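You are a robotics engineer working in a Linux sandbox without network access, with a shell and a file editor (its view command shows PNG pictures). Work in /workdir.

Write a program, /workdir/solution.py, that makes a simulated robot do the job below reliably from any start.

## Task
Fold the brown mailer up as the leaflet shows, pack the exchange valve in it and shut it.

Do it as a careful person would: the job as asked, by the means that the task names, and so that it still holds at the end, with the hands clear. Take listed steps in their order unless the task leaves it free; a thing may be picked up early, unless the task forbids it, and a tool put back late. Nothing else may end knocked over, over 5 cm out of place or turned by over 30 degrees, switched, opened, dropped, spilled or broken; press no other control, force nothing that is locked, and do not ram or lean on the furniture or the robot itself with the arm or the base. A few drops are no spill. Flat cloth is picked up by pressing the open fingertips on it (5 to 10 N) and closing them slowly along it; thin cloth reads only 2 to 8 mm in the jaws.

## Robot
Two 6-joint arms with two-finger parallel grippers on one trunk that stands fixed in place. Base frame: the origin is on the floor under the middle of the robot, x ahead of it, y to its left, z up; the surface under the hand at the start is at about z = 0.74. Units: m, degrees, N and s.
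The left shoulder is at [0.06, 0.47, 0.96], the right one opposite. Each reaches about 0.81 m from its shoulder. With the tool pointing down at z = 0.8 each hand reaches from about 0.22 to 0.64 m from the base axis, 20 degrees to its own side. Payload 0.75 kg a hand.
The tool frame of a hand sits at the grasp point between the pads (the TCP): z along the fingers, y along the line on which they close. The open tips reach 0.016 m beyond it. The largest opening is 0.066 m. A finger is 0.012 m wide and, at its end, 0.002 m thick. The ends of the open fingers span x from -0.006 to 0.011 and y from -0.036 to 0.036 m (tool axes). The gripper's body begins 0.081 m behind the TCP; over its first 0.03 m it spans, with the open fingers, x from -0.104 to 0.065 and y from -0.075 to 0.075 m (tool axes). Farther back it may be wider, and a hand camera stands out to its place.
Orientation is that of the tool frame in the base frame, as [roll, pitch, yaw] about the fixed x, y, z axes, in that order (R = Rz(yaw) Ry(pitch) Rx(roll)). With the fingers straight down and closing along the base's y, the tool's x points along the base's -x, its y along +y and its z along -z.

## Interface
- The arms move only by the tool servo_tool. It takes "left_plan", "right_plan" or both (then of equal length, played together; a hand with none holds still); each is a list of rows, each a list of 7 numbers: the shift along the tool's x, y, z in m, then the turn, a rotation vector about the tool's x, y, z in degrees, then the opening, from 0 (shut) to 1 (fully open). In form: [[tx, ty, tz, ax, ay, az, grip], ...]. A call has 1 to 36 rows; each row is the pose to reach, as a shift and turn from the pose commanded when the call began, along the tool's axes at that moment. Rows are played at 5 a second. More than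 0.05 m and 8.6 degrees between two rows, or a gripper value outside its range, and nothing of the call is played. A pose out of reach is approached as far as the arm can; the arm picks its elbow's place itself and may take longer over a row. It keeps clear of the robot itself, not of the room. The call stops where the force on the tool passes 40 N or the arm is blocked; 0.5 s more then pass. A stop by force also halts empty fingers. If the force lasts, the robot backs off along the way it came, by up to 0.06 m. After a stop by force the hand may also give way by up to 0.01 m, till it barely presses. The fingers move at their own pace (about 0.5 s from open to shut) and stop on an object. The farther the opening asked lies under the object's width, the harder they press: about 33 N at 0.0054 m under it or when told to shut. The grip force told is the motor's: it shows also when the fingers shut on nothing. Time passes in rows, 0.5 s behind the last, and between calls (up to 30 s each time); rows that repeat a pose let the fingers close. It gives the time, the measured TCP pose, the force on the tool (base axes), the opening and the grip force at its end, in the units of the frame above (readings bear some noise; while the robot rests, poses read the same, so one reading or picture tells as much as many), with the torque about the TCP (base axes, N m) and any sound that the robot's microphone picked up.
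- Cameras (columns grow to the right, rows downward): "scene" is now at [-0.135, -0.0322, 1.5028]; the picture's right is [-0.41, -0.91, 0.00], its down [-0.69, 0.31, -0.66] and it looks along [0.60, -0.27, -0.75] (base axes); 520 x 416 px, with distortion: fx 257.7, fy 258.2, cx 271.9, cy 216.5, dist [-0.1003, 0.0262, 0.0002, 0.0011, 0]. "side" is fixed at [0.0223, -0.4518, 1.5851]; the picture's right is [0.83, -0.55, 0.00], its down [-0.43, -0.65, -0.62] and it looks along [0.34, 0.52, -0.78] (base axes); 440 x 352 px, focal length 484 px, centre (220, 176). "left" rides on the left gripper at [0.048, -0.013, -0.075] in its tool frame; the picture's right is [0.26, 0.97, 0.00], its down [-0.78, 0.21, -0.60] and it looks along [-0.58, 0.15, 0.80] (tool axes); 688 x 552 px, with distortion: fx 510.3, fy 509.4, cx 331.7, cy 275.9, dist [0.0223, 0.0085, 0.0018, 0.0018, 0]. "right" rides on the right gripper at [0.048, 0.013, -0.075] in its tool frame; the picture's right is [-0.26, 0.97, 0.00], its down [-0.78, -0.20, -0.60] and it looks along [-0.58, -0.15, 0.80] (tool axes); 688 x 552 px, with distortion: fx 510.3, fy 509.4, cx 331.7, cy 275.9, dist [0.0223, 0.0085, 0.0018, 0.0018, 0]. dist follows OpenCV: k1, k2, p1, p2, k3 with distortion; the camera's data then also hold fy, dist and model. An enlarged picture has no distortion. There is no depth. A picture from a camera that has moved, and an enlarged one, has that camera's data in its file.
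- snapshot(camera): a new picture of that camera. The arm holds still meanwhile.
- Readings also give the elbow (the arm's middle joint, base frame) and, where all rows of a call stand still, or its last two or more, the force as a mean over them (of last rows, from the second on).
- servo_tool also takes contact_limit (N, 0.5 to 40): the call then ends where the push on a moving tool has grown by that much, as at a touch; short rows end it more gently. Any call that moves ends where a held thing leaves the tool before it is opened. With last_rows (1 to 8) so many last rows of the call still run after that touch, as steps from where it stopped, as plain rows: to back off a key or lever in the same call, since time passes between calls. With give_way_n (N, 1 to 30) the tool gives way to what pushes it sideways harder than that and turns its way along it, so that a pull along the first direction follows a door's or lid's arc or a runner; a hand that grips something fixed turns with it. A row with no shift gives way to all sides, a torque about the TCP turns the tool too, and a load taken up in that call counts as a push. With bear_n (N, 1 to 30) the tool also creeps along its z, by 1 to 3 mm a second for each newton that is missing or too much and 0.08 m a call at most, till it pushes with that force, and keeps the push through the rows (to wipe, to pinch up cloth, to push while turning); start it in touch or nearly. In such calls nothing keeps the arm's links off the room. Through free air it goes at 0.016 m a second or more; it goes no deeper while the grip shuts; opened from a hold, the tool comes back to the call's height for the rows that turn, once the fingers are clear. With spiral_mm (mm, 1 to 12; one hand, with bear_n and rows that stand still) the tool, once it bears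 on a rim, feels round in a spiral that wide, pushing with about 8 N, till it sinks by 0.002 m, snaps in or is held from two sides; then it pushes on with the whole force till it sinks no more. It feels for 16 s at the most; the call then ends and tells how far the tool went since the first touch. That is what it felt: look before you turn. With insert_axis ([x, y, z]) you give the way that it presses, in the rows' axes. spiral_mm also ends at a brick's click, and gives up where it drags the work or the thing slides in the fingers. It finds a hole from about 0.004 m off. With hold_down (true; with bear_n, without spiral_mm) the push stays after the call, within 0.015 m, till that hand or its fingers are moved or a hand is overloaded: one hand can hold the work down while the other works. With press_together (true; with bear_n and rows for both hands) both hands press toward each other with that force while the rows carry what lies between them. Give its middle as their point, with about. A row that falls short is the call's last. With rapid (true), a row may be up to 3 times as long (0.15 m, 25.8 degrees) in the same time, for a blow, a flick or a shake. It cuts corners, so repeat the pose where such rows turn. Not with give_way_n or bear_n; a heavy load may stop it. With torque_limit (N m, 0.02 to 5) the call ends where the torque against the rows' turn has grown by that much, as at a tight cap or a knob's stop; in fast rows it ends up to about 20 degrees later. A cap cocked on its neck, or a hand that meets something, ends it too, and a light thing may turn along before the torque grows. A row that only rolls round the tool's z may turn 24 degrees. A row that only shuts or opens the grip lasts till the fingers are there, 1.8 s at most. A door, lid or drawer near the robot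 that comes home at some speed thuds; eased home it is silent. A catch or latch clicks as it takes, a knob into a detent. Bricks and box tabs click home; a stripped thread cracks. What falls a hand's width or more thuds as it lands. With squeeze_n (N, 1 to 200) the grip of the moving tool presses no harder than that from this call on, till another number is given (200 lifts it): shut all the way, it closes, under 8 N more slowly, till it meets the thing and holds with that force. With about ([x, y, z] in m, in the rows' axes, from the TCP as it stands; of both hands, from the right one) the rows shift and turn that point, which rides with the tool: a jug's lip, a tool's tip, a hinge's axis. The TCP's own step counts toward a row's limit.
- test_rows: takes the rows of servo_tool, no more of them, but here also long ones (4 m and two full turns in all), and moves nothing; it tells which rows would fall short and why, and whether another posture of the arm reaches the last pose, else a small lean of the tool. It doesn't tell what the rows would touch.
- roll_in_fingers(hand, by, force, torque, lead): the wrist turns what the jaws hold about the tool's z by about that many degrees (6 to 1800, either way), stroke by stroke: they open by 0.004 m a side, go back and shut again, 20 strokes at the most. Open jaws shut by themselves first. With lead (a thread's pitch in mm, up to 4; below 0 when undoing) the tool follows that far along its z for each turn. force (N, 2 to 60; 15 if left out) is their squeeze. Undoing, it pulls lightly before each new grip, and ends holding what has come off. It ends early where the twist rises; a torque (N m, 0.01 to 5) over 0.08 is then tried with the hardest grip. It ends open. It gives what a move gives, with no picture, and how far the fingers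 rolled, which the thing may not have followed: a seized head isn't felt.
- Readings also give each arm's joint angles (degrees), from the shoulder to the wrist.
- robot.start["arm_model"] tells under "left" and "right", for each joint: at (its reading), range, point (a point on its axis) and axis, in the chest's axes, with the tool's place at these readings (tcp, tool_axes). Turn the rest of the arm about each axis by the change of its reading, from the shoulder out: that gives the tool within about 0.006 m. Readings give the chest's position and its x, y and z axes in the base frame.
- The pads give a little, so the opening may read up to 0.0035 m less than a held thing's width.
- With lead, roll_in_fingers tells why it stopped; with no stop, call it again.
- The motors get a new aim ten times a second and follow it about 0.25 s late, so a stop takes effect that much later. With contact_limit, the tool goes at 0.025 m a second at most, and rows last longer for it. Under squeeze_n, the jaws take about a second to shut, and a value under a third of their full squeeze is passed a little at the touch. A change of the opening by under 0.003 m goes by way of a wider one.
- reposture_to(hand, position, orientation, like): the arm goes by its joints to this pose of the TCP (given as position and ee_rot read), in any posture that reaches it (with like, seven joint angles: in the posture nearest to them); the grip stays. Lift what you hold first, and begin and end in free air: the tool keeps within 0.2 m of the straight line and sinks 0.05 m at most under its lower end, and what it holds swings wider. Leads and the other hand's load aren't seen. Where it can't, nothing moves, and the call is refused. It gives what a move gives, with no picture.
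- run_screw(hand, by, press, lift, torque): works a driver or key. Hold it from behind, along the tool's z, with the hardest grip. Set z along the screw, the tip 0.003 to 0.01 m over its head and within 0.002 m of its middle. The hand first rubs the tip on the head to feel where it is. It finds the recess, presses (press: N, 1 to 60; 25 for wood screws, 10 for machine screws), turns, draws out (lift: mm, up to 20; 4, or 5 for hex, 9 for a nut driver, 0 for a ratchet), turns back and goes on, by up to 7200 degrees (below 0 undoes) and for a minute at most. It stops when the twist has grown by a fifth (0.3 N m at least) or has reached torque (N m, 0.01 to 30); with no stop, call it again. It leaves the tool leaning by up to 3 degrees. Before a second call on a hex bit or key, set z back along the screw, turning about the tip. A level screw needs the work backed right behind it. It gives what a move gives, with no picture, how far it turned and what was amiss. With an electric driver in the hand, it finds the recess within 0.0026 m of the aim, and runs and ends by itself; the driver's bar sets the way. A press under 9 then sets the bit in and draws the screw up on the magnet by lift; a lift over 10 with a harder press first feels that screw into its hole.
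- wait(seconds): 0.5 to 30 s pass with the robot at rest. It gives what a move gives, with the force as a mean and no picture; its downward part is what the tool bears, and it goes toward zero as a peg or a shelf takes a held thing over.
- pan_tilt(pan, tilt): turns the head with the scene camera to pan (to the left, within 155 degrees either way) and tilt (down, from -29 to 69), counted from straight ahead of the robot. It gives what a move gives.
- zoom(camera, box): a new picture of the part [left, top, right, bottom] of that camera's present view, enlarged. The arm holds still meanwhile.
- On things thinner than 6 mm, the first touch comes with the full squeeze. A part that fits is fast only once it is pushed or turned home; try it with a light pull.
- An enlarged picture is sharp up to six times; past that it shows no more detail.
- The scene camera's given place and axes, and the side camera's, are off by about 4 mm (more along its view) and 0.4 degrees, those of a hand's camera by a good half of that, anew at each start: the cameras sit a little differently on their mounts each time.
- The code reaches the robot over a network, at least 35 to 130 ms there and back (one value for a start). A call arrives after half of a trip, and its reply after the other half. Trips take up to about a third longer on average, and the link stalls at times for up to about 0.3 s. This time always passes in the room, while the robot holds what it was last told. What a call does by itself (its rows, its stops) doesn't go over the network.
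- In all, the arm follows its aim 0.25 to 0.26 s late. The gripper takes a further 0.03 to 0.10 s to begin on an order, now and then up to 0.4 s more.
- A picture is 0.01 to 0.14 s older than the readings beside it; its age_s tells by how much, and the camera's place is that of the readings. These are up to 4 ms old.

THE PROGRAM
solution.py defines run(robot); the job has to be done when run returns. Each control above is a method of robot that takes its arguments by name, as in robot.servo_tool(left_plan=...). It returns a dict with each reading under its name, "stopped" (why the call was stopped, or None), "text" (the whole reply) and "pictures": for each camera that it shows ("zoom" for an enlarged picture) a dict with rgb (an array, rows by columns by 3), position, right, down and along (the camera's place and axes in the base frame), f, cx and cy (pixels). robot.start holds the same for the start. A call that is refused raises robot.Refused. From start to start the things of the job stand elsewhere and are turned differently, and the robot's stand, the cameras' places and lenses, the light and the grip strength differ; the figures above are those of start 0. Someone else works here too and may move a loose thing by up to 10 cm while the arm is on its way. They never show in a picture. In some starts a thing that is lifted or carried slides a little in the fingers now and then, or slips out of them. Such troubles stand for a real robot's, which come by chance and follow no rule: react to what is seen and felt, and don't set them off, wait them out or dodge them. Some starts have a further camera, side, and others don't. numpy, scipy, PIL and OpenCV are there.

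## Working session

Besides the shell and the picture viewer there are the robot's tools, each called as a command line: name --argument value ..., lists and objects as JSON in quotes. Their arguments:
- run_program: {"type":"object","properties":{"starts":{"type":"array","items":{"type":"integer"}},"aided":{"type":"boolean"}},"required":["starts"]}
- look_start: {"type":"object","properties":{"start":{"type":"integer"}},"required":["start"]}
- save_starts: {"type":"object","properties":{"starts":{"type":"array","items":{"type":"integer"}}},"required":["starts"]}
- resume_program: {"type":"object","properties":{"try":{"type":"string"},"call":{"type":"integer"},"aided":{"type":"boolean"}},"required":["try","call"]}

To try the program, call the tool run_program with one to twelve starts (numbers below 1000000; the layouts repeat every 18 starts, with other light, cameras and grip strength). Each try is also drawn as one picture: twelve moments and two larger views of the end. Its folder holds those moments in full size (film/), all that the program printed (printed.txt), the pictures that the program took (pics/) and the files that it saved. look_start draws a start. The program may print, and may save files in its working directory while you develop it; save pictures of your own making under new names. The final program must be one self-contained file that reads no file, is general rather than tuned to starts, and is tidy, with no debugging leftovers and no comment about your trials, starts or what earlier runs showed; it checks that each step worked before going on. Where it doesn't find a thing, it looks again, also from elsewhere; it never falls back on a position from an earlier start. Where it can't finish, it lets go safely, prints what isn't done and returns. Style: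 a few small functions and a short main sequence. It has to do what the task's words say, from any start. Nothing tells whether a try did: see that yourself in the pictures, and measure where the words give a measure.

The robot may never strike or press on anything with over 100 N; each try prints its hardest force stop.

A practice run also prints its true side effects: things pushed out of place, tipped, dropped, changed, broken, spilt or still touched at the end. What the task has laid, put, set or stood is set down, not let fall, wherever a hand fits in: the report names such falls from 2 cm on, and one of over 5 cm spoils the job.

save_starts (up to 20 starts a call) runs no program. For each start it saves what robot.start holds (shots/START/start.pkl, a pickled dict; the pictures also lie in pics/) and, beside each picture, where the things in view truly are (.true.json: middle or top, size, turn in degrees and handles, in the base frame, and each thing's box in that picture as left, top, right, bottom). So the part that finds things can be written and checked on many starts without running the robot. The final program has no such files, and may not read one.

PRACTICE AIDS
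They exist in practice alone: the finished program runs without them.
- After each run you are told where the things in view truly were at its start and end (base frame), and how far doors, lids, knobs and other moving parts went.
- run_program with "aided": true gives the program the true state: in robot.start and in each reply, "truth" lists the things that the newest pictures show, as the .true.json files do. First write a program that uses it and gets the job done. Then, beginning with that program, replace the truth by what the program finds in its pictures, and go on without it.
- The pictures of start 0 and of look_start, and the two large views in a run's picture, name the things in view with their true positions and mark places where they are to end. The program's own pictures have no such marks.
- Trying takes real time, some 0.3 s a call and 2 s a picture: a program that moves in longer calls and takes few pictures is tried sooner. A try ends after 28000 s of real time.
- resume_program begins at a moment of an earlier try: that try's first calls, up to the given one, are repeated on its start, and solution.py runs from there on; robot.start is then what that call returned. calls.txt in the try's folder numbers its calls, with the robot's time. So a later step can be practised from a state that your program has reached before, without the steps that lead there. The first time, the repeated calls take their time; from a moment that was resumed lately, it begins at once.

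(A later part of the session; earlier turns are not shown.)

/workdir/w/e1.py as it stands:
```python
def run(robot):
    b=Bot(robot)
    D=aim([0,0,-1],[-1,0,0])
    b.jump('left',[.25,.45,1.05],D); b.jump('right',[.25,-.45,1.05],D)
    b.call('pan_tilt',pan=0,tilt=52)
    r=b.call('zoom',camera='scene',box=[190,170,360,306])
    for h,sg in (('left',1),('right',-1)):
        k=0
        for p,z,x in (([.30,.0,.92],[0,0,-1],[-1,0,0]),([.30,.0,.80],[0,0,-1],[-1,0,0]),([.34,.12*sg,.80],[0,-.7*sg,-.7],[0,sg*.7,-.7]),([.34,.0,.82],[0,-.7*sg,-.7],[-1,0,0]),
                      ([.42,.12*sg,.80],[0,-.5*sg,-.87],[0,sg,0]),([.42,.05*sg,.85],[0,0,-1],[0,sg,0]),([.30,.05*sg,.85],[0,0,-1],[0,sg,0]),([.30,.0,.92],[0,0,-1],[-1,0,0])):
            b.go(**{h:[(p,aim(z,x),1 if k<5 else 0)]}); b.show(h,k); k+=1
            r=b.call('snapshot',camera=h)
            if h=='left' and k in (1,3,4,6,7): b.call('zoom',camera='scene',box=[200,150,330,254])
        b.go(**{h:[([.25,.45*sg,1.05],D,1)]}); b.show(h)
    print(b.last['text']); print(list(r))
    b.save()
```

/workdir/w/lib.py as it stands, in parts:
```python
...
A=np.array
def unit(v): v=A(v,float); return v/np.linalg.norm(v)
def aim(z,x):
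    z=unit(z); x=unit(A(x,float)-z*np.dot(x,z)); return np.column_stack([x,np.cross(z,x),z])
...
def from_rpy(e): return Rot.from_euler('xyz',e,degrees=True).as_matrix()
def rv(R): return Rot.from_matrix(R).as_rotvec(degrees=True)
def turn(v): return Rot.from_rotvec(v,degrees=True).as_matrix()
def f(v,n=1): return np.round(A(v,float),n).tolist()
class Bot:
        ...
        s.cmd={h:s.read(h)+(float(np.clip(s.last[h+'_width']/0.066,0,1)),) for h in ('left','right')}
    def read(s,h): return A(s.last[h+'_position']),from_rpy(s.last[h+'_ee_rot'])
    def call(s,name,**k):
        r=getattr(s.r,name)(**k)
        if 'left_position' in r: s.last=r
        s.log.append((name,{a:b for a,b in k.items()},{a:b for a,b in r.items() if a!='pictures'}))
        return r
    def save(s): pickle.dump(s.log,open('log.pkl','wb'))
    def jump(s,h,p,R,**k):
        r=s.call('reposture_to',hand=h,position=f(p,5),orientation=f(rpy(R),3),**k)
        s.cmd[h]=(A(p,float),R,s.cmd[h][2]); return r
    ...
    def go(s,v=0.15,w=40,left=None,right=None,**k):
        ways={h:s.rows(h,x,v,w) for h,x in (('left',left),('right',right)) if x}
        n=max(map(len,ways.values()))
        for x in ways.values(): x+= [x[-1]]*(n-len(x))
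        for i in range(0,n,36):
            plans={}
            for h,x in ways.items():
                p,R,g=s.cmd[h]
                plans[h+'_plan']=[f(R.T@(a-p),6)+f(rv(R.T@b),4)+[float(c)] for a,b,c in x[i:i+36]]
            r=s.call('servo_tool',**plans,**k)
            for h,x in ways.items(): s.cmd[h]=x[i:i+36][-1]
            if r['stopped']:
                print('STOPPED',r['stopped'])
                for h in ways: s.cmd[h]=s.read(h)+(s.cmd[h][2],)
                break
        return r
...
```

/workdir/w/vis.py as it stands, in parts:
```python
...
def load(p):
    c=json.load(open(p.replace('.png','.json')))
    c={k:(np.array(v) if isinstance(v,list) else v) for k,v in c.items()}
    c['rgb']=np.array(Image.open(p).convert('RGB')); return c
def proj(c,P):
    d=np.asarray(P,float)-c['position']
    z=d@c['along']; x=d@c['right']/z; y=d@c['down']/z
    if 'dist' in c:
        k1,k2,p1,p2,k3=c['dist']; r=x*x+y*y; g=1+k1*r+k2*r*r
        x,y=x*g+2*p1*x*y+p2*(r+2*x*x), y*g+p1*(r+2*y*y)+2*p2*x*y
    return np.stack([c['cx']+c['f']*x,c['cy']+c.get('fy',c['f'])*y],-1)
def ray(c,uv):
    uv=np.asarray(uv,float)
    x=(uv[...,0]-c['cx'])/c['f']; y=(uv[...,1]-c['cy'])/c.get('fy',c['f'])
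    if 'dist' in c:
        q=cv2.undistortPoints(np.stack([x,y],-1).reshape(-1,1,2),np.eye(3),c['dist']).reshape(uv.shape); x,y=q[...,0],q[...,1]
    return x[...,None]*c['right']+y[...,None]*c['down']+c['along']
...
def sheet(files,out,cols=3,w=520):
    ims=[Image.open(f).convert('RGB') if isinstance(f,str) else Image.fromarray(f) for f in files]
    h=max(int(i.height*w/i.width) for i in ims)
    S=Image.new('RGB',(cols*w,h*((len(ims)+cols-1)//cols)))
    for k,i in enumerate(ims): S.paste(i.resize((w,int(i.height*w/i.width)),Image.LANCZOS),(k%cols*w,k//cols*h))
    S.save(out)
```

View /workdir/w/a.png

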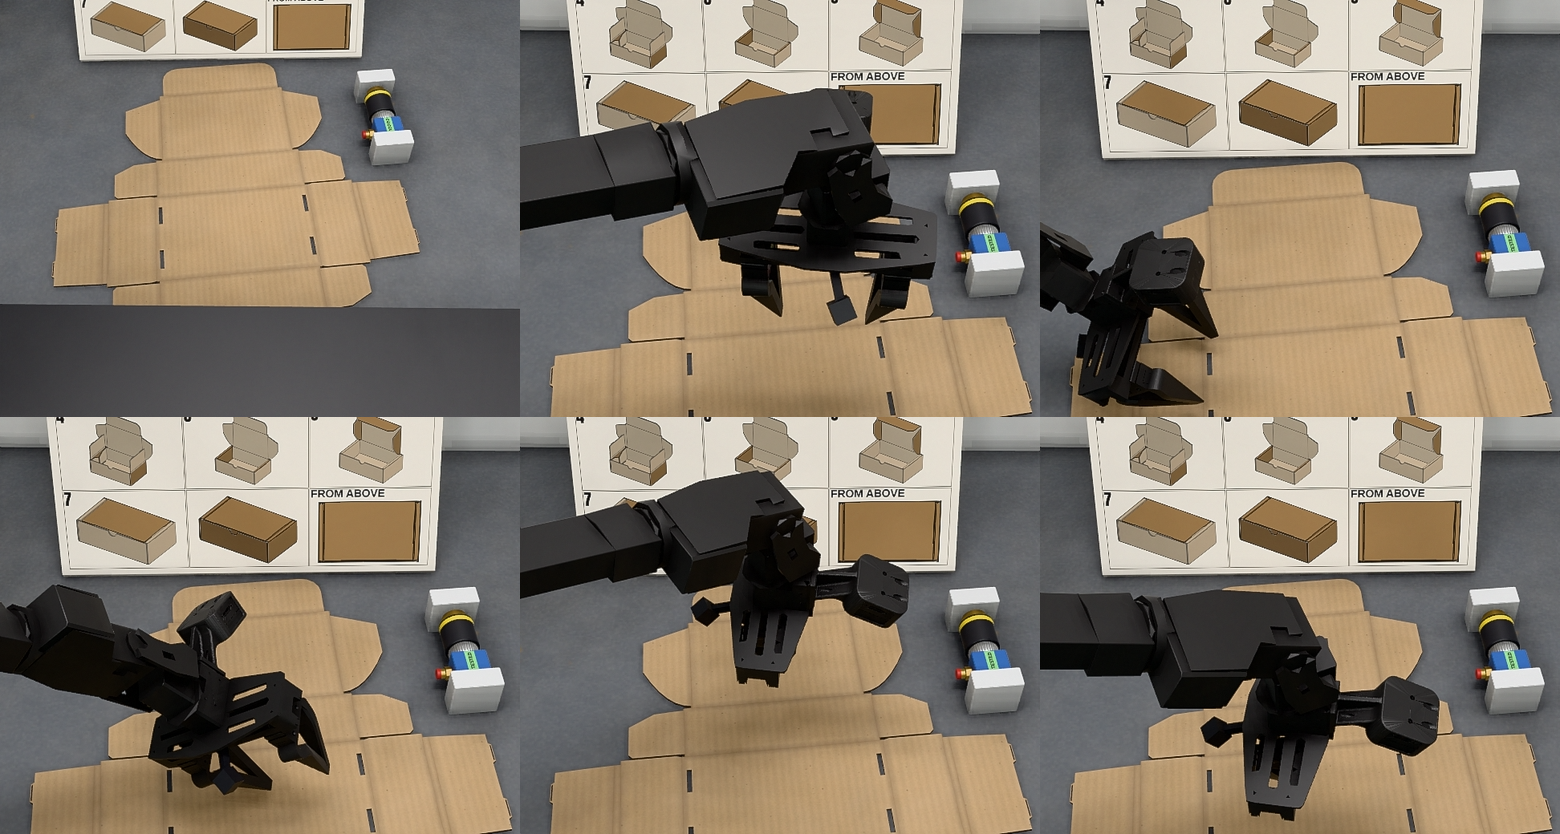

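View /workdir/w/b.png

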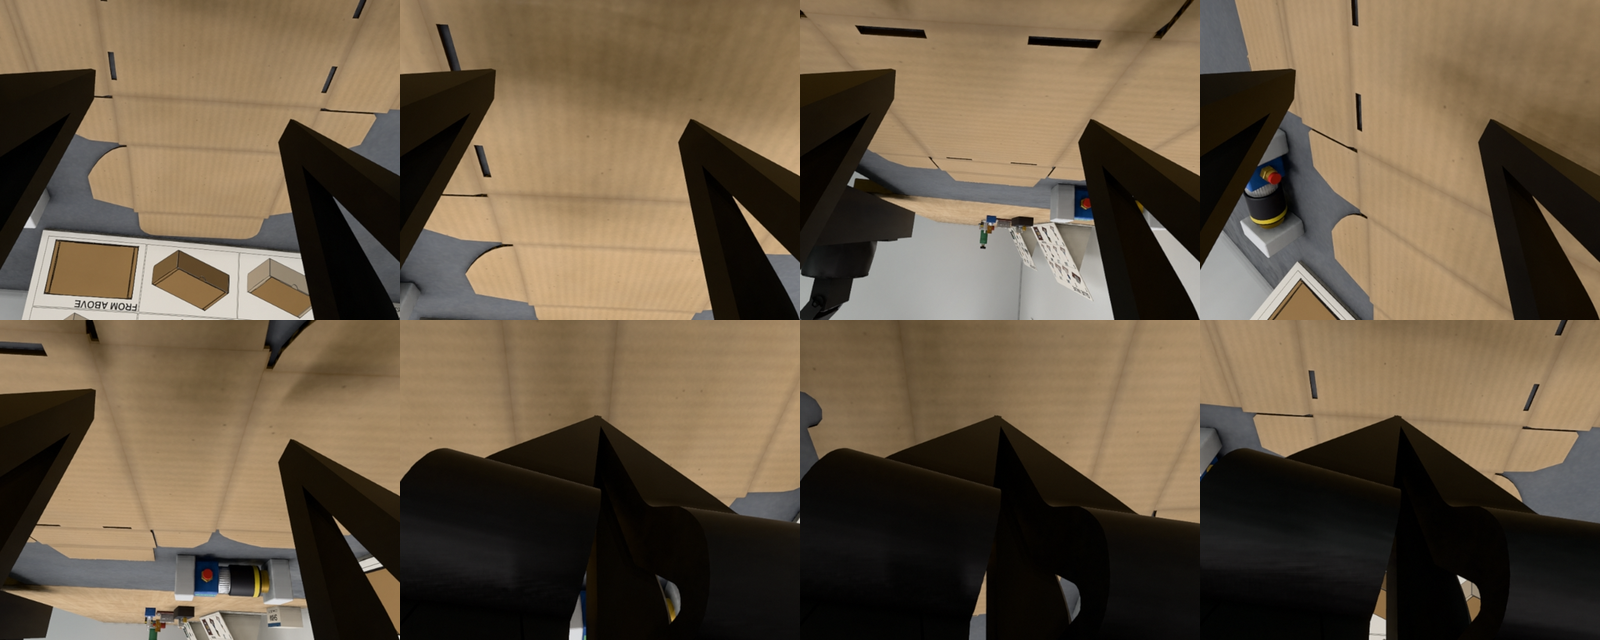

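```bash
cd /workdir; cat > w/fit.py <<'E'
import sys; sys.path.insert(0,'/workdir/w')
from vis import *
from lib import *
from scipy.spatial import cKDTree
from scipy.optimize import least_squares
half=[(0,-106.3),(5,-107.5),(9,-111),(10.6,-117),(95,-117),(95,-115.3),(124,-113.3),(149.8,-99.2),(149.8,-66),(146,-62.4),(95,-62.4),(95,-60.5),(156.4,-60.5),(156.4,-57),(163,-57),(219,-53.5),(219,-42.5),(222.3,-40.5),(222.3,-22),(219,-20),
(219,20),(222.3,22),(222.3,40.5),(219,42.5),(219,53.5),(163,57),(156.4,57),(156.4,60.5),(95,60.5),(95,62.4),(146,62.4),(149.8,66),(149.8,99.2),(124,113.3),(95,115.3),(95,117.2),(87.5,117.2),(87.5,119.3),(94,120),(100,122.7),(106,127),(112,133),(124,148.5),(136,168),(136,207.5),(87.5,224.5),(87.5,231.3),(82.5,231.3),(82.5,260),(81,269),(76,277),(69,281.7),(60,283),(0,283)]
OUT=np.array(half+[(-x,y) for x,y in half[::-1]][1:])/1000
SL=[np.array([(sx*89.6,sy*19),(sx*94,sy*19),(sx*94,sy*43.6),(sx*89.6,sy*43.6),(sx*89.6,sy*19)])/1000 for sx in(1,-1) for sy in (1,-1)]
def dense(P,s=0.0002):
    return np.vstack([np.linspace(a,b,max(2,int(np.linalg.norm(b-a)/s))) for a,b in zip(P[:-1],P[1:])])
DEN=np.vstack([dense(p) for p in [OUT]+SL]); TREE=cKDTree(DEN)
def moved(c,x):
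    R=turn(x[3:]); d=dict(c); d['position']=c['position']+x[:3]/1000
    for k in('right','down','along'): d[k]=R@c[k]
    return d
def edgepts(c,fing=None):
    im=cv2.GaussianBlur(c['rgb'].astype(np.float32),(0,0),0.8)
    S=im.sum(2); br=(im[...,0]-im[...,2]); 
    ref=np.percentile(br[br>20],60)
    m=(br>0.4*ref)
    cs,_=cv2.findContours(m.astype(np.uint8),cv2.RETR_LIST,cv2.CHAIN_APPROX_NONE)
    p=np.vstack([k[:,0] for k in cs if len(k)>15]); H,W=m.shape
    ok=(p[:,0]>2)&(p[:,0]<W-3)&(p[:,1]>2)&(p[:,1]<H-3)
    dark=cv2.dilate(cv2.morphologyEx((S<130).astype(np.uint8),cv2.MORPH_OPEN,np.ones((19,19))),np.ones((13,13)))>0
    ok&=~dark[p[:,1],p[:,0]]
    p=p[ok].astype(float)
    g=np.stack([cv2.Sobel(br,cv2.CV_32F,1,0),cv2.Sobel(br,cv2.CV_32F,0,1)],-1)[p[:,1].astype(int),p[:,0].astype(int)]
    return p-0.5*g/np.linalg.norm(g,axis=1)[:,None]
def fitcam(c,ctr,yaw,prior=(6,3)):
    a=np.radians(yaw); M=np.array([[np.cos(a),np.sin(a)],[-np.sin(a),np.cos(a)]])
    p=edgepts(c)[::2]; d=ray(c,p)
    def toB(x):
        dd=d@turn(x[3:]).T; o=c['position']+x[:3]/1000
        t=(0.743-o[2])/np.minimum(dd[:,2],-1e-3); return ((o+dd*t[:,None])[:,:2]-ctr)@M.T,t
    def res(x,ok):
        q,t=toB(x); return TREE.query(q[ok])[0]/t[ok]*c['f']
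    best=None
    for st in [np.zeros(6)]+[np.r_[0,0,0,np.random.RandomState(k).randn(3)*3] for k in range(8)]:
        x=st
        for sc in (15,5,1.5,0.8):
            q,t=toB(x); ok=res(x,slice(None))<sc*5
            if ok.sum()<20: break
            x=least_squares(lambda x:np.r_[res(x,ok),x[:3]/prior[0]*sc,x[3:]/prior[1]*sc],x,loss='cauchy',f_scale=sc,max_nfev=15).x
        r=res(x,slice(None)); s=np.exp(-r**2/4).sum()
        if best is None or s>best[0]: best=(s,x,len(r))
    return best
def draw(c,ctr,yaw):
    a=np.radians(yaw); M=np.array([[np.cos(a),np.sin(a)],[-np.sin(a),np.cos(a)]])
    P=np.c_[DEN[::10]@M+ctr,np.full(len(DEN[::10]),.743)]; P=P[(P-c['position'])@c['along']>0.03]
    im=c['rgb'].copy()
    for u in proj(c,P):
        if abs(u).max()<3000: cv2.circle(im,tuple(np.round(u).astype(int)),1,(255,0,255),-1)
    return im
if __name__=='__main__':
    run=sys.argv[1]; log=pickle.load(open(run+'/log.pkl','rb')); ims=[]
    ctr=np.array([0.320,0.021]); yaw=-83.5
    files={h:sorted(glob.glob(f'{run}/pics/*_{h}.png'))[1:] for h in('left','right')}
    for n,k,r in log:
        if 'left_position' in r: last=r
        if n=='snapshot':
            h=k['camera']; c=load(files[h].pop(0)); s,x,N=fitcam(c,ctr,yaw)
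            tcp=np.array(last[h+'_position']); t=moved(c,x)['position']+turn(x[3:])@(tcp-c['position'])
            print(h,int(s),N,'cam',f(x[:3]),'rot',f(x[3:]),'tcp err',f((t-tcp)*1000),last[h+'_joint angles'])
            ims.append(draw(moved(c,x),ctr,yaw))
    sheet(ims,'w/a.png',4,400)
E
python3 w/fit.py runs/005_start4
```

```text
left 439 1028 cam [-13.1, -9.3, -7.0] rot [-0.4, -7.1, -4.3] tcp err [-3.2, -13.7, -0.8] [62.7, 37.8, 0.0, 62.0, 0.3, 81.7, 62.4]
left 292 354 cam [-14.8, -9.4, -4.9] rot [-0.5, -6.6, -5.9] tcp err [-5.5, -15.3, 0.9] [62.8, 45.9, 0.0, 69.9, 0.3, 64.9, 62.4]
left 364 959 cam [-13.5, -0.7, -4.5] rot [5.4, -5.1, -5.9] tcp err [-20.3, 0.6, -11.9] [36.7, 28.1, 0.0, 120.7, 88.6, 34.5, -132.0]
left 298 494 cam [-20.4, -3.0, -11.8] rot [3.9, -7.1, -5.2] tcp err [-16.7, -3.2, -8.7] [49.3, 35.0, 0.0, 101.5, 75.6, 28.3, -15.5]
left 317 1277 cam [-7.4, -8.3, -2.3] rot [3.2, -6.4, -5.3] tcp err [-9.6, -6.7, -5.6] [35.2, 35.6, 0.0, 98.5, 42.1, 37.4, -86.2]
left 59 79 cam [-3.2, -6.1, 0.2] rot [-0.5, -5.9, -6.1] tcp err [-0.6, -8.0, 1.8] [49.4, 47.9, 0.0, 57.4, 0.3, 76.1, -41.0]
left 71 82 cam [-7.7, -14.0, -3.9] rot [-0.5, -6.9, -5.9] tcp err [-3.5, -15.9, -2.0] [60.3, 35.2, 0.0, 82.5, 0.0, 64.4, -30.1]
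left 319 367 cam [-11.0, -9.8, -6.5] rot [-0.5, -6.8, -4.5] tcp err [-1.5, -14.5, -0.5] [62.6, 38.2, 0.0, 61.4, 0.1, 82.1, 62.2]
right 609 1102 cam [1.7, -0.9, -2.7] rot [-0.4, -0.5, 1.5] tcp err [2.8, -0.2, -2.2] [62.9, 37.9, 0.0, 62.1, 0.0, 81.6, 62.8]
right 209 261 cam [2.2, 2.3, 2.6] rot [-0.2, 0.3, 1.6] tcp err [2.1, 3.3, 2.4] [62.9, 46.4, 0.0, 69.2, 0.0, 65.2, 62.8]
right 274 465 cam [-1.0, 4.0, 1.1] rot [-0.4, -0.8, 1.9] tcp err [-3.6, 4.2, 0.6] [36.9, 28.3, 0.0, 120.7, 89.1, 34.0, -132.2]
right 288 628 cam [0.1, 3.0, -2.5] rot [-0.1, -0.9, 2.3] tcp err [-0.7, 4.7, -1.8] [49.1, 35.0, 0.0, 101.4, 75.8, 28.7, -15.6]
right 498 742 cam [-1.2, 5.8, -0.8] rot [-0.4, -0.4, 1.9] tcp err [-3.5, 5.8, -1.3] [35.2, 35.3, 0.0, 98.6, 42.1, 37.3, -86.4]
right 180 253 cam [-0.7, 4.0, -3.8] rot [-0.3, -0.5, 1.8] tcp err [-1.6, 3.9, -4.0] [49.3, 47.6, 0.0, 57.5, 0.4, 76.0, -41.0]
right 317 372 cam [-1.0, 5.0, -1.2] rot [-0.8, -0.8, 1.9] tcp err [-1.4, 4.2, -1.7] [60.2, 34.8, 0.0, 82.9, 0.1, 64.1, -30.0]
right 400 453 cam [1.8, 0.2, -3.0] rot [-0.4, -0.7, 1.7] tcp err [3.1, 1.0, -2.3] [62.7, 38.1, 0.0, 61.4, -0.1, 82.1, 62.5]
```

View /workdir/w/a.png

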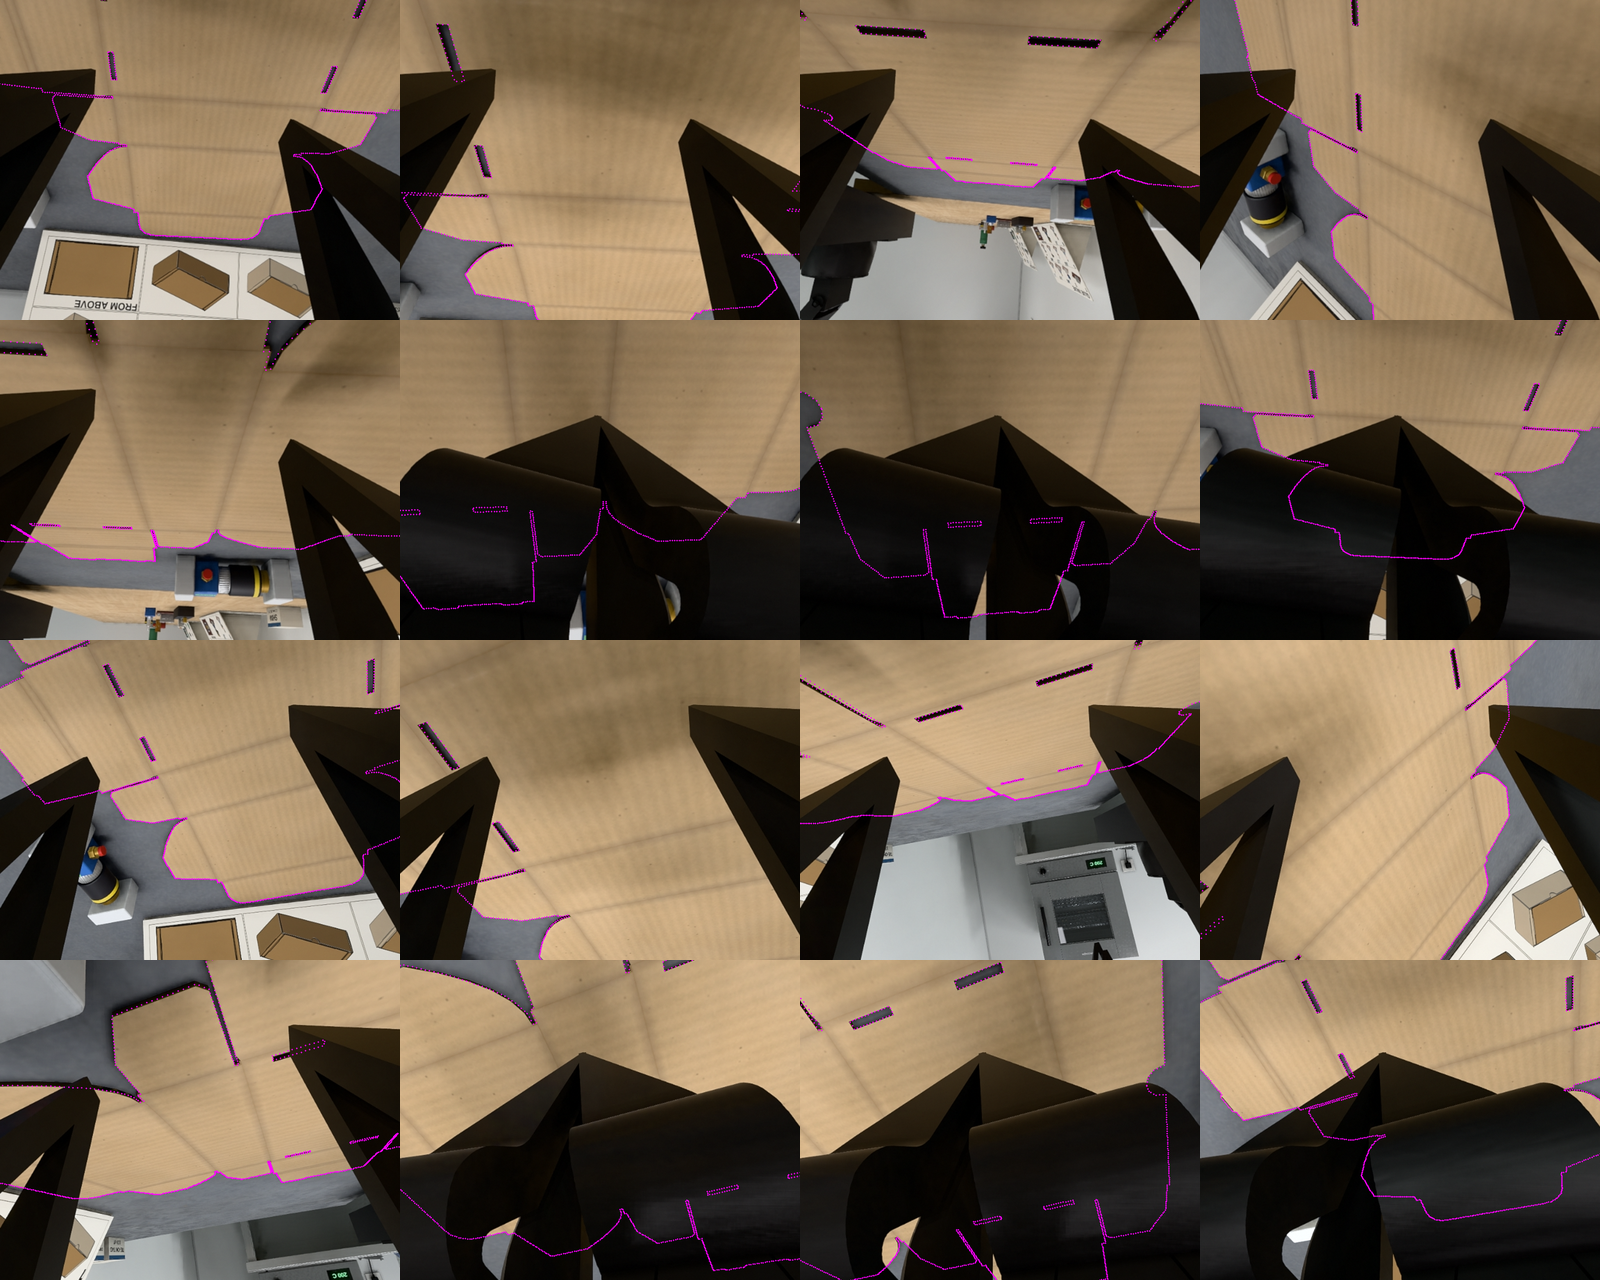

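```bash
cd /workdir; cat >> w/lib.py <<'E'
SIDE={'left':1,'right':-1}
def rx(a): return turn([a,0,0])
def ry(a): return turn([0,a,0])
def rz(a): return turn([0,0,a])
FLANGE=A([[0,0,1],[0,1,0],[-1,0,0]],float)
def fk(h,q,full=False):
    m=-SIDE[h]; sh=A([.06,.47*SIDE[h],.96])
    R0=rz(m*q[0]); R1=R0@ry(q[1]); el=sh+R1@[.06,0,.3]; R2=R1@ry(q[2]-90); wr=el+R2@[.3,0,0]
    R3=R2@rx(m*q[3]); R4=R3@ry(q[4]); R=R4@rx(m*q[5])@FLANGE; p=wr+.1996*R[:,2]
    if full: return p,R,A([sh,sh,el,wr,wr,wr]),A([m*R0[:,2],R0[:,1],R1[:,1],m*R2[:,0],R3[:,1],m*R4[:,0]])
    return p,R
def ik(h,p,R,flip=False):
    m=-SIDE[h]; d=A(p)-.1996*R[:,2]-[.06,.47*SIDE[h],.96]; L=np.linalg.norm(d); a=np.hypot(.06,.3)
    if L>a+.3: return None
    q0=np.degrees(np.arctan2(d[1],d[0])); off=np.degrees(np.arctan2(.06,.3))
    q1=90-np.degrees(np.arctan2(d[2],np.hypot(*d[:2]))+np.arccos((a*a+L*L-.09)/(2*a*L)))-off
    q2=180-np.degrees(np.arccos((a*a+.09-L*L)/(.6*a)))+off
    e=Rot.from_matrix((rz(q0)@ry(q1+q2-90)).T@R@FLANGE.T).as_euler('XYX',degrees=True)
    if flip: e=A([e[0]-180*np.sign(e[0]),-e[1],e[2]-180*np.sign(e[2])])
    return A([m*q0,q1,q2,m*e[0],e[1],m*e[2]])
def joints(r,h): return np.delete(A(r[h+'_joint angles']),2)
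E
cat > w/e2.py <<'E'
def run(robot):
    b=Bot(robot)
    D=aim([0,0,-1],[-1,0,0])
    b.jump('left',[.25,.45,1.05],D); b.jump('right',[.25,-.45,1.05],D)
    b.call('pan_tilt',pan=0,tilt=52)
    r=b.call('zoom',camera='scene',box=[170,150,380,318])
    m=[t for t in r['truth'] if t['name']=='brown mailer'][0]; c=A(m['centre'])
    rs=np.random.RandomState(1)
    for h,sg in (('left',1),('right',-1)):
        k=0
        while k<22:
            z=unit([rs.uniform(-.4,.7),-sg*rs.uniform(-.3,1.1),-1]); a=rs.uniform(0,6.28)
            R=aim(z,[np.cos(a),np.sin(a),0]); look=R@[-.58,.15*sg,.8]
            if look[2]>-.7: continue
            p=c+[rs.uniform(0,.08),rs.uniform(-.05,.05),0]-look*rs.uniform(.24,.36)-R@[.048,-.013*sg,-.075]
            q=ik(h,p,R)
            if q is None or p[2]<.87 or abs(q[5])>160 or abs(q[3])>110 or q[4]<15 or q[4]>110 or q[2]<35 or p[0]>.5 or p[0]<.24: continue
            try: b.jump(h,p,R,like=f(np.insert(q,2,0)))
            except robot.Refused as e: continue
            if k%2: b.go(**{h:[(p+rs.randn(3)*.015,R@turn(rs.randn(3)*4))]})
            b.call('wait',seconds=.5)
            k+=1
            r=b.call('snapshot',camera=h)
        b.jump(h,[.25,.45*sg,1.05],D)
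    b.save()
E
cat w/lib.py w/e2.py > solution.py; python3 -c "
import sys; sys.path.insert(0,'w')
from lib import *
for n,k,r in pickle.load(open('runs/005_start4/log.pkl','rb'))[::5]:
    if 'left_position' in r:
        for h in SIDE:
            p,R=fk(h,joints(r,h)); R0=from_rpy(r[h+'_ee_rot']); print(f((p-r[h+'_position'])*1000),f(rv(R@R0.T)),f(ik(h,r[h+'_position'],R0)-joints(r,h)))
"
```

```text
[0.6, -0.4, 0.6] [-0.0, -0.1, -0.1] [-0.0, -0.1, 0.2, -0.0, -0.0, 0.1]
[-0.2, 0.5, 0.3] [-0.0, 0.0, 0.1] [-0.1, -0.1, 0.1, -0.0, -0.1, 0.0]
[0.7, -0.2, -0.0] [-0.0, -0.0, 0.0] [0.0, -0.1, 0.1, 0.0, -0.0, -0.0]
[0.1, -0.2, 0.4] [-0.1, 0.1, -0.0] [-0.0, -0.1, 0.1, 0.1, -0.1, -0.0]
[0.3, -0.3, -0.1] [0.0, -0.0, -0.0] [-0.0, -0.1, 0.1, 0.1, -0.0, -0.0]
[0.2, -0.2, 0.5] [0.0, 0.1, -0.0] [0.1, -0.1, 0.1, -0.0, -0.1, 0.1]
[0.4, 0.1, 0.2] [0.0, 0.0, -0.1] [-0.0, -0.1, 0.1, 0.0, -0.0, 0.1]
[0.1, -0.4, 0.1] [0.0, 0.1, 0.1] [0.1, -0.1, 0.1, -0.0, -0.1, 0.2]
[0.0, 0.2, 0.1] [0.0, 0.1, -0.0] [0.1, -0.1, 0.1, 0.0, -0.1, 0.1]
[0.8, 0.1, 0.1] [-0.1, -0.0, -0.0] [0.0, -0.0, 0.2, 0.2, 0.0, -0.2]
[0.2, 0.0, 0.4] [0.0, 0.1, -0.0] [0.0, -0.1, 0.2, -0.0, -0.1, 0.0]
[0.3, -0.0, -0.4] [-0.1, 0.1, 0.1] [0.0, -0.1, 0.1, -0.0, -0.1, 0.1]
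```

run_program --starts '[4,9]' --aided true

```text
start 4: the program ran to its end; ended at 178 s after 160 calls; force stops 0; side effects: none; picture: runs/006_start4/film.png
truly, at the start (base frame, m): brown mailer middle [0.32, 0.021, 0.741], turned -83.0 degrees; exchange valve middle [0.491, -0.175, 0.763], turned 6.0 degrees; brown mailer inside top [0.324, 0.021, 0.743], turned -83.0 degrees; brown mailer right wall top middle [0.339, -0.138, 0.741], turned to 0.0 degrees (shut 90.0, open 0.0); brown mailer right inner wall middle [0.342, -0.17, 0.741], turned to 0.0 degrees (shut 90.0, open 0.0); brown mailer right outer wall middle [0.335, -0.106, 0.741], turned to -0.0 degrees (shut 90.0, open 0.0); brown mailer right front ear middle [0.248, -0.109, 0.741], turned to -0.0 degrees (shut 90.0, open 0.0); brown mailer left outer wall middle [0.306, 0.148, 0.741], turned to -0.0 degrees (shut 90.0, open 0.0); brown mailer left back ear middle [0.393, 0.151, 0.741], turned to 0.0 degrees (shut 90.0, open 0.0); brown mailer left wall top middle [0.302, 0.18, 0.741], turned to 0.0 degrees (shut 90.0, open 0.0); brown mailer right back ear middle [0.42, -0.09, 0.741], turned to 0.0 degrees (shut 90.0, open 0.0); brown mailer left inner wall middle [0.299, 0.211, 0.741], turned to 0.0 degrees (shut 90.0, open 0.0); brown mailer left front ear middle [0.221, 0.131, 0.741], turned to -0.0 degrees (shut 90.0, open 0.0); brown mailer back wall middle [0.408, 0.031, 0.741], turned to -0.0 degrees (shut 90.0, open 0.0); brown mailer front wall middle [0.233, 0.011, 0.741], turned to 0.0 degrees (shut 90.0, open 0.0); brown mailer left lid wing middle [0.483, 0.148, 0.741], turned to 0.0 degrees (shut 90.0, open 0.0)
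truly, at the end (base frame, m): brown mailer middle [0.32, 0.021, 0.741], turned -83.0 degrees; exchange valve middle [0.491, -0.175, 0.763], turned 6.0 degrees; brown mailer inside top [0.324, 0.021, 0.743], turned -83.0 degrees; brown mailer left inner wall middle [0.299, 0.211, 0.741], turned to 0.0 degrees (shut 90.0, open 0.0); brown mailer left wall top middle [0.302, 0.18, 0.741], turned to 0.0 degrees (shut 90.0, open 0.0); brown mailer right inner wall middle [0.342, -0.17, 0.741], turned to 0.0 degrees (shut 90.0, open 0.0); brown mailer left outer wall middle [0.306, 0.148, 0.741], turned to -0.0 degrees (shut 90.0, open 0.0); brown mailer right wall top middle [0.339, -0.138, 0.741], turned to 0.0 degrees (shut 90.0, open 0.0); brown mailer left front ear middle [0.221, 0.131, 0.741], turned to -0.0 degrees (shut 90.0, open 0.0)
truly, parts that move: brown mailer right wall top turns from 90 (shut) to 0 (open) degrees: 0 at the start, 0 to 0 on the way, 0 at the end; brown mailer right inner wall turns from 90 (shut) to 0 (open) degrees: 0 at the start, 0 to 0 on the way, 0 at the end; brown mailer right outer wall turns from 90 (shut) to 0 (open) degrees: -0 at the start, -0 to -0 on the way, -0 at the end; brown mailer right front ear turns from 90 (shut) to 0 (open) degrees: -0 at the start, -0 to -0 on the way, -0 at the end; brown mailer left outer wall turns from 90 (shut) to 0 (open) degrees: -0 at the start, -0 to -0 on the way, -0 at the end; brown mailer left back ear turns from 90 (shut) to 0 (open) degrees: 0 at the start, 0 to 0 on the way, 0 at the end; brown mailer left wall top turns from 90 (shut) to 0 (open) degrees: 0 at the start, 0 to 0 on the way, 0 at the end; brown mailer right back ear turns from 90 (shut) to 0 (open) degrees: 0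 at the start, 0 to 0 on the way, 0 at the end

start 9: the program ran to its end; ended at 190 s after 160 calls; force stops 0; side effects: none; picture: runs/006_start9/film.png
truly, at the start (base frame, m): brown mailer middle [0.331, 0.122, 0.741], turned -91.0 degrees; exchange valve middle [0.255, -0.172, 0.763], turned 132.0 degrees; brown mailer inside top [0.335, 0.122, 0.743], turned -91.0 degrees; brown mailer left outer wall middle [0.333, 0.25, 0.741], turned to -0.0 degrees (shut 90.0, open 0.0); brown mailer left back ear middle [0.42, 0.242, 0.741], turned to 0.0 degrees (shut 90.0, open 0.0); brown mailer left wall top middle [0.334, 0.282, 0.741], turned to 0.0 degrees (shut 90.0, open 0.0); brown mailer back wall middle [0.419, 0.121, 0.741], turned to -0.0 degrees (shut 90.0, open 0.0); brown mailer left inner wall middle [0.334, 0.314, 0.741], turned to 0.0 degrees (shut 90.0, open 0.0); brown mailer left front ear middle [0.246, 0.245, 0.741], turned to -0.0 degrees (shut 90.0, open 0.0); brown mailer front wall middle [0.243, 0.124, 0.741], turned to 0.0 degrees (shut 90.0, open 0.0); brown mailer left lid wing middle [0.508, 0.227, 0.741], turned to 0.0 degrees (shut 90.0, open 0.0); brown mailer lid middle [0.505, 0.119, 0.741], turned to -0.0 degrees (shut 90.0, open 0.0); brown mailer right back ear middle [0.415, 0.0, 0.741], turned to 0.0 degrees (shut 90.0, open 0.0); brown mailer right outer wall middle [0.328, -0.005, 0.741], turned to -0.0 degrees (shut 90.0, open 0.0); brown mailer right front ear middle [0.242, 0.003, 0.741], turned to -0.0 degrees (shut 90.0, open 0.0); brown mailer right lid wing middle [0.504, 0.011, 0.741], turned to 0.0 degrees (shut 90.0, open 0.0)
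truly, at the end (base frame, m): brown mailer middle [0.331, 0.122, 0.741], turned -91.0 degrees; exchange valve middle [0.255, -0.172, 0.763], turned 132.0 degrees; brown mailer inside top [0.335, 0.122, 0.743], turned -91.0 degrees; brown mailer left inner wall middle [0.334, 0.314, 0.741], turned to 0.0 degrees (shut 90.0, open 0.0); brown mailer left wall top middle [0.334, 0.282, 0.741], turned to 0.0 degrees (shut 90.0, open 0.0); brown mailer left front ear middle [0.246, 0.245, 0.741], turned to -0.0 degrees (shut 90.0, open 0.0); brown mailer left outer wall middle [0.333, 0.25, 0.741], turned to -0.0 degrees (shut 90.0, open 0.0); brown mailer left back ear middle [0.42, 0.242, 0.741], turned to 0.0 degrees (shut 90.0, open 0.0); brown mailer front wall middle [0.243, 0.124, 0.741], turned to 0.0 degrees (shut 90.0, open 0.0)
truly, parts that move: brown mailer left outer wall turns from 90 (shut) to 0 (open) degrees: -0 at the start, -0 to -0 on the way, -0 at the end; brown mailer left back ear turns from 90 (shut) to 0 (open) degrees: 0 at the start, 0 to 0 on the way, 0 at the end; brown mailer left wall top turns from 90 (shut) to 0 (open) degrees: 0 at the start, 0 to 0 on the way, 0 at the end; brown mailer back wall turns from 90 (shut) to 0 (open) degrees: -0 at the start, -0 to -0 on the way, -0 at the end; brown mailer left inner wall turns from 90 (shut) to 0 (open) degrees: 0 at the start, 0 to 0 on the way, 0 at the end; brown mailer left front ear turns from 90 (shut) to 0 (open) degrees: -0 at the start, -0 to -0 on the way, -0 at the end; brown mailer front wall turns from 90 (shut) to 0 (open) degrees: 0 at the start, 0 to 0 on the way, 0 at the end; brown mailer left lid wing turns from 90 (shut) to 0 (open) degrees: 0 at the start, 0 to 0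 on the way, 0 at the end
```

```bash
cd /workdir; cat > w/cal1.py <<'E'
from fit import *
def true_pose(run):
    log=pickle.load(open(run+'/log.pkl','rb')); acc=[]
    d={}
    for n,k,r in log:
        for t in r.get('truth',[]): d[t['name']]=t
    L={'left inner wall':(-191.6,0),'right inner wall':(191.6,0),'left wall top':(-159.8,0),'right wall top':(159.8,0),'lid':(0,174.4),'tuck flap':(0,257.4),'back wall':(0,88.2),'front wall':(0,-87.7),'left lid wing':(-108.3,175.6),'right lid wing':(108.3,175.6),'left outer wall':(-127.5,0),'right outer wall':(127.5,0)}
    a=np.array([complex(*v)/1000 for k,v in L.items() if 'brown mailer '+k in d]); b=np.array([complex(*d['brown mailer '+k]['centre'][:2]) for k in L if 'brown mailer '+k in d])
    r=((b-b.mean())*np.conj(a-a.mean())).sum(); r/=abs(r); c=b.mean()-r*a.mean()
    return np.array([c.real,c.imag]),np.degrees(np.angle(r))
if __name__=='__main__':
  for run in sys.argv[1:]:
    log=pickle.load(open(run+'/log.pkl','rb')); ctr,yaw=true_pose(run); print(ctr,yaw); out=[]
    files={h:sorted(glob.glob(f'{run}/pics/*_{h}.png'))[1:] for h in('left','right')}
    for n,k,r in log:
        if 'left_position' in r: last=r
        if n=='reposture_to': cmd=k
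        if n=='snapshot':
            h=k['camera']; c=load(files[h].pop(0)); s,x,N=fitcam(c,ctr,yaw,(10,5)); del c['rgb']
            out.append(dict(h=h,c=c,x=x,s=s,r=last,cmd=cmd))
    pickle.dump(out,open(run+'/cal.pkl','wb'))
E
cd w; (python3 cal1.py ../runs/006_start4 & python3 cal1.py ../runs/006_start9; wait); cd ..
cat > w/cal2.py <<'E'
from fit import *
np.set_printoptions(linewidth=200,suppress=True,precision=2)
def grav(h,q):
    p,R,pts,ax=fk(h,q,True)
    ms=[(1,0.8,(pts[1]+pts[2])/2),(2,0.7,(pts[2]+pts[3])/2),(5,0.85,pts[3]+0.075*R[:,2]-.01*R[:,0])]
    return np.array([sum(ax[j]@np.cross(c-pts[j],[0,0,-9.81*m]) for k,m,c in ms if k>=j) for j in range(6)])
for run in sys.argv[1:]:
    D=pickle.load(open(run+'/cal.pkl','rb'))
    for h in SIDE:
        d=[o for o in D if o['h']==h and o['s']>250]
        Q=[];T=[];G=[];M=[]
        for o in d:
            r=o['r']; p=A(r[h+'_position']); R=from_rpy(r[h+'_ee_rot']); c=o['c']; C=np.column_stack([c['right'],c['down'],c['along']])
            q=joints(r,h); q=ik(h,p,R,q[4]<0); Q.append(q); G.append(grav(h,q)); M.append((R.T@(c['position']-p),R.T@C))
            T.append((c['position']+o['x'][:3]/1000,turn(o['x'][3:])@C))
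        def res(x,mode):
            out=[]
            for q,g,(mp,mR),(tp,tR) in zip(Q,G,M,T):
                dq=x[:6]+(x[12:18]*g if mode&1 else 0)+(x[18:24]*np.tanh(g/.05) if mode&2 else 0)
                p,R=fk(h,q+dq); cp=p+R@(mp+x[6:9]/1000); cR=R@turn(x[9:12])@mR
                if mode&4: cp=cp+x[24:27]/1000
                e=rv(cR@tR.T); L=tR[:,2]*0.25
                out+=list((cp-tp)*1000+np.cross(np.radians(e),L)*1000*.5)+list(e*3)
            return np.r_[out,x[6:9]/3,x[9:12]/.5,x[12:]/20]
        for mode in (0,1,3,5):
            s=least_squares(res,np.zeros(27),args=(mode,),loss='soft_l1'); e=s.fun[:len(d)*6].reshape(-1,6)
            print(run[-8:],h,len(d),mode,'med',np.median(abs(e),0)*1.48/[1,1,1,3,3,3],'off',s.x[:6],'mount',s.x[6:12],'\n      ',s.x[12:18] if mode&1 else '',s.x[18:24] if mode&2 else '',s.x[24:] if mode&4 else '')
E
cd w; python3 cal2.py ../runs/006_start4 ../runs/006_start9
```

```text
[0.33063716 0.12242665] -91.10574627848582
[0.3204611  0.02086114] -83.50209029420287
6_start4 left 21 0 med [1.13 0.95 1.24 0.29 0.48 0.2 ] off [ 3.39 -0.63  0.91 -6.52 -4.03  0.18] mount [-0.79  0.05  2.23  0.51 -0.26 -0.01] 
         
6_start4 left 21 1 med [1.08 0.81 1.   0.44 0.43 0.14] off [ 3.39 -1.77  0.96 -6.55 -4.11  0.18] mount [-0.94  0.2   3.48  0.52 -0.22 -0.01] 
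       [-0.    0.12  0.04  0.37  0.65  4.3 ]  
6_start4 left 21 3 med [1.   0.99 0.91 0.44 0.44 0.14] off [ 3.39 -1.79  0.97 -6.55 -4.1   0.18] mount [-0.97  0.23  3.52  0.52 -0.22 -0.01] 
       [ 0.    0.13  0.04 -0.25  0.66 -0.88] [-0.    0.   -0.    0.12 -0.02  0.3 ] 
6_start4 left 21 5 med [0.19 0.44 0.52 0.13 0.1  0.06] off [ 1.76 -0.43  0.14 -6.26 -3.86 -1.45] mount [-0.51  0.91  1.44  0.    0.03 -0.02] 
       [-0.    0.05  0.03  0.32  0.27  3.18]  [-12.93  -6.36   0.96]
6_start4 right 22 0 med [0.28 0.22 0.28 0.08 0.12 0.09] off [ 0.29  0.38 -0.54 -0.82  0.4  -1.05] mount [-2.49  0.75  2.   -0.06  0.01 -0.03] 
         
6_start4 right 22 1 med [0.29 0.25 0.36 0.08 0.09 0.07] off [ 0.29  0.41 -0.35 -0.82  0.44 -1.07] mount [-2.54  0.74  2.07 -0.05 -0.01 -0.03] 
       [ 0.   -0.   -0.06 -0.03 -0.16  1.77]  
6_start4 right 22 3 med [0.26 0.26 0.35 0.08 0.08 0.07] off [ 0.29  0.41 -0.35 -0.82  0.44 -1.07] mount [-2.54  0.74  2.06 -0.05 -0.01 -0.03] 
       [-0.   -0.   -0.06  0.18 -0.26 -0.37] [-0.   -0.   -0.   -0.04  0.02  0.14] 
6_start4 right 22 5 med [0.26 0.22 0.27 0.11 0.06 0.07] off [ 0.3  -0.05 -0.04 -0.8   0.38 -1.07] mount [-2.72  0.69  2.71 -0.06  0.01 -0.03] 
       [ 0.    0.02 -0.05  0.24 -0.07  1.89]  [0.89 0.97 0.1 ]
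6_start9 left 22 0 med [0.67 0.62 1.01 0.37 0.52 0.16] off [ 1.54  0.26 -0.24 -3.04 -1.12  3.27] mount [-4.75  1.33  1.95  0.33 -0.03  0.01] 
         
6_start9 left 22 1 med [0.81 0.59 0.88 0.26 0.37 0.16] off [ 1.56 -0.23 -0.31 -3.1  -1.2   3.32] mount [-4.74  1.33  2.47  0.3  -0.04  0.  ] 
       [-0.    0.06  0.06 -0.12  0.27  0.43]  
6_start9 left 22 3 med [0.68 0.64 0.88 0.31 0.35 0.15] off [ 1.57 -0.24 -0.32 -3.12 -1.21  3.32] mount [-4.78  1.26  2.5   0.31 -0.05  0.  ] 
       [-0.    0.06  0.06 -1.11  0.98 -2.87] [ 0.    0.    0.    0.19 -0.12  0.23] 
6_start9 left 22 5 med [0.52 0.74 0.58 0.18 0.15 0.1 ] off [ 0.72  0.52 -0.71 -3.06 -1.2   2.46] mount [-4.89  2.03  1.84  0.1   0.1  -0.03] 
       [ 0.    0.02  0.07 -0.04  0.44  0.99]  [-5.54 -3.78  1.72]
6_start9 right 22 0 med [0.47 0.34 0.47 0.12 0.22 0.14] off [ 0.23  0.08 -0.37 -0.46  0.25  1.75] mount [-1.11 -1.14  2.93 -0.12 -0.27  0.02] 
         
6_start9 right 22 1 med [0.4  0.32 0.37 0.13 0.14 0.1 ] off [ 0.23  0.17  0.23 -0.47  0.34  1.73] mount [-1.24 -1.2   3.23 -0.1  -0.29  0.02] 
       [-0.   -0.01 -0.18  0.08 -0.04  3.87]  
6_start9 right 22 3 med [0.45 0.32 0.34 0.11 0.14 0.1 ] off [ 0.22  0.15  0.27 -0.47  0.27  1.73] mount [-1.24 -1.2   3.24 -0.1  -0.3   0.02] 
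       [-0.   -0.01 -0.2  -0.07 -0.31 -1.14] [-0.   -0.    0.    0.03  0.14  0.31] 
6_start9 right 22 5 med [0.39 0.41 0.42 0.07 0.07 0.06] off [ 0.57  0.01  0.24 -0.56  0.05  2.09] mount [-1.54 -0.9   4.45 -0.21 -0.25  0.01] 
       [ 0.   -0.01 -0.07  0.42  0.21  2.46]  [ 3.15 -0.95  2.15]
```

```bash
cd /workdir
python3 - <<'E'
s=open('/workdir/w/lib.py').read()
s=s.replace("            for h,x in ways.items(): s.cmd[h]=x[i:i+36][-1]\n","            for h,x in ways.items(): s.cmd[h]=x[i:i+36][-1]\n            s.log[-1][1]['cmd']=dict(s.cmd)\n")
open('/workdir/w/lib.py','w').write(s)
E
cat > w/e3.py <<'E'
def run(robot):
    b=Bot(robot)
    D=aim([0,0,-1],[-1,0,0])
    b.jump('left',[.25,.45,1.05],D); b.jump('right',[.25,-.45,1.05],D)
    rs=np.random.RandomState(1)
    for rep in range(14):
        q0={}
        for h,sg in (('left',1),('right',-1)):
            while 1:
                z=unit([rs.uniform(-.4,.7),-sg*rs.uniform(-.1,1.3),-1]); a=rs.uniform(0,6.28)
                R=aim(z,[np.cos(a),np.sin(a),0]); p=A([rs.uniform(.27,.5),sg*rs.uniform(-.08,.25) if (rep+(sg>0))%2 else sg*rs.uniform(.3,.4),rs.uniform(.85,.9)])
                q=ik(h,p,R)
                if q is None or abs(q[5])>150 or abs(q[3])>110 or q[4]<15 or q[4]>110 or q[2]<40: continue
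                q0[h]=q; break
        for h in (('left','right') if rep%2 else ('right','left')):
            try: b.jump(h,*fk(h,q0[h]),like=f(np.insert(q0[h],2,0)))
            except robot.Refused: q0[h]=ik(h,*b.cmd[h][:2])
        for k in range(14):
            d={h:np.clip(rs.randn(6)*1.5,-3,3) for h in SIDE}
            b.go(v=(.04,.15)[k%2],**{h:[fk(h,q0[h]+d[h])] for h in SIDE})
            if k%5==4: b.call('wait',seconds=1.5)
    b.save()
E
cat w/lib.py w/e3.py > solution.py
```

```text
(no output)
```

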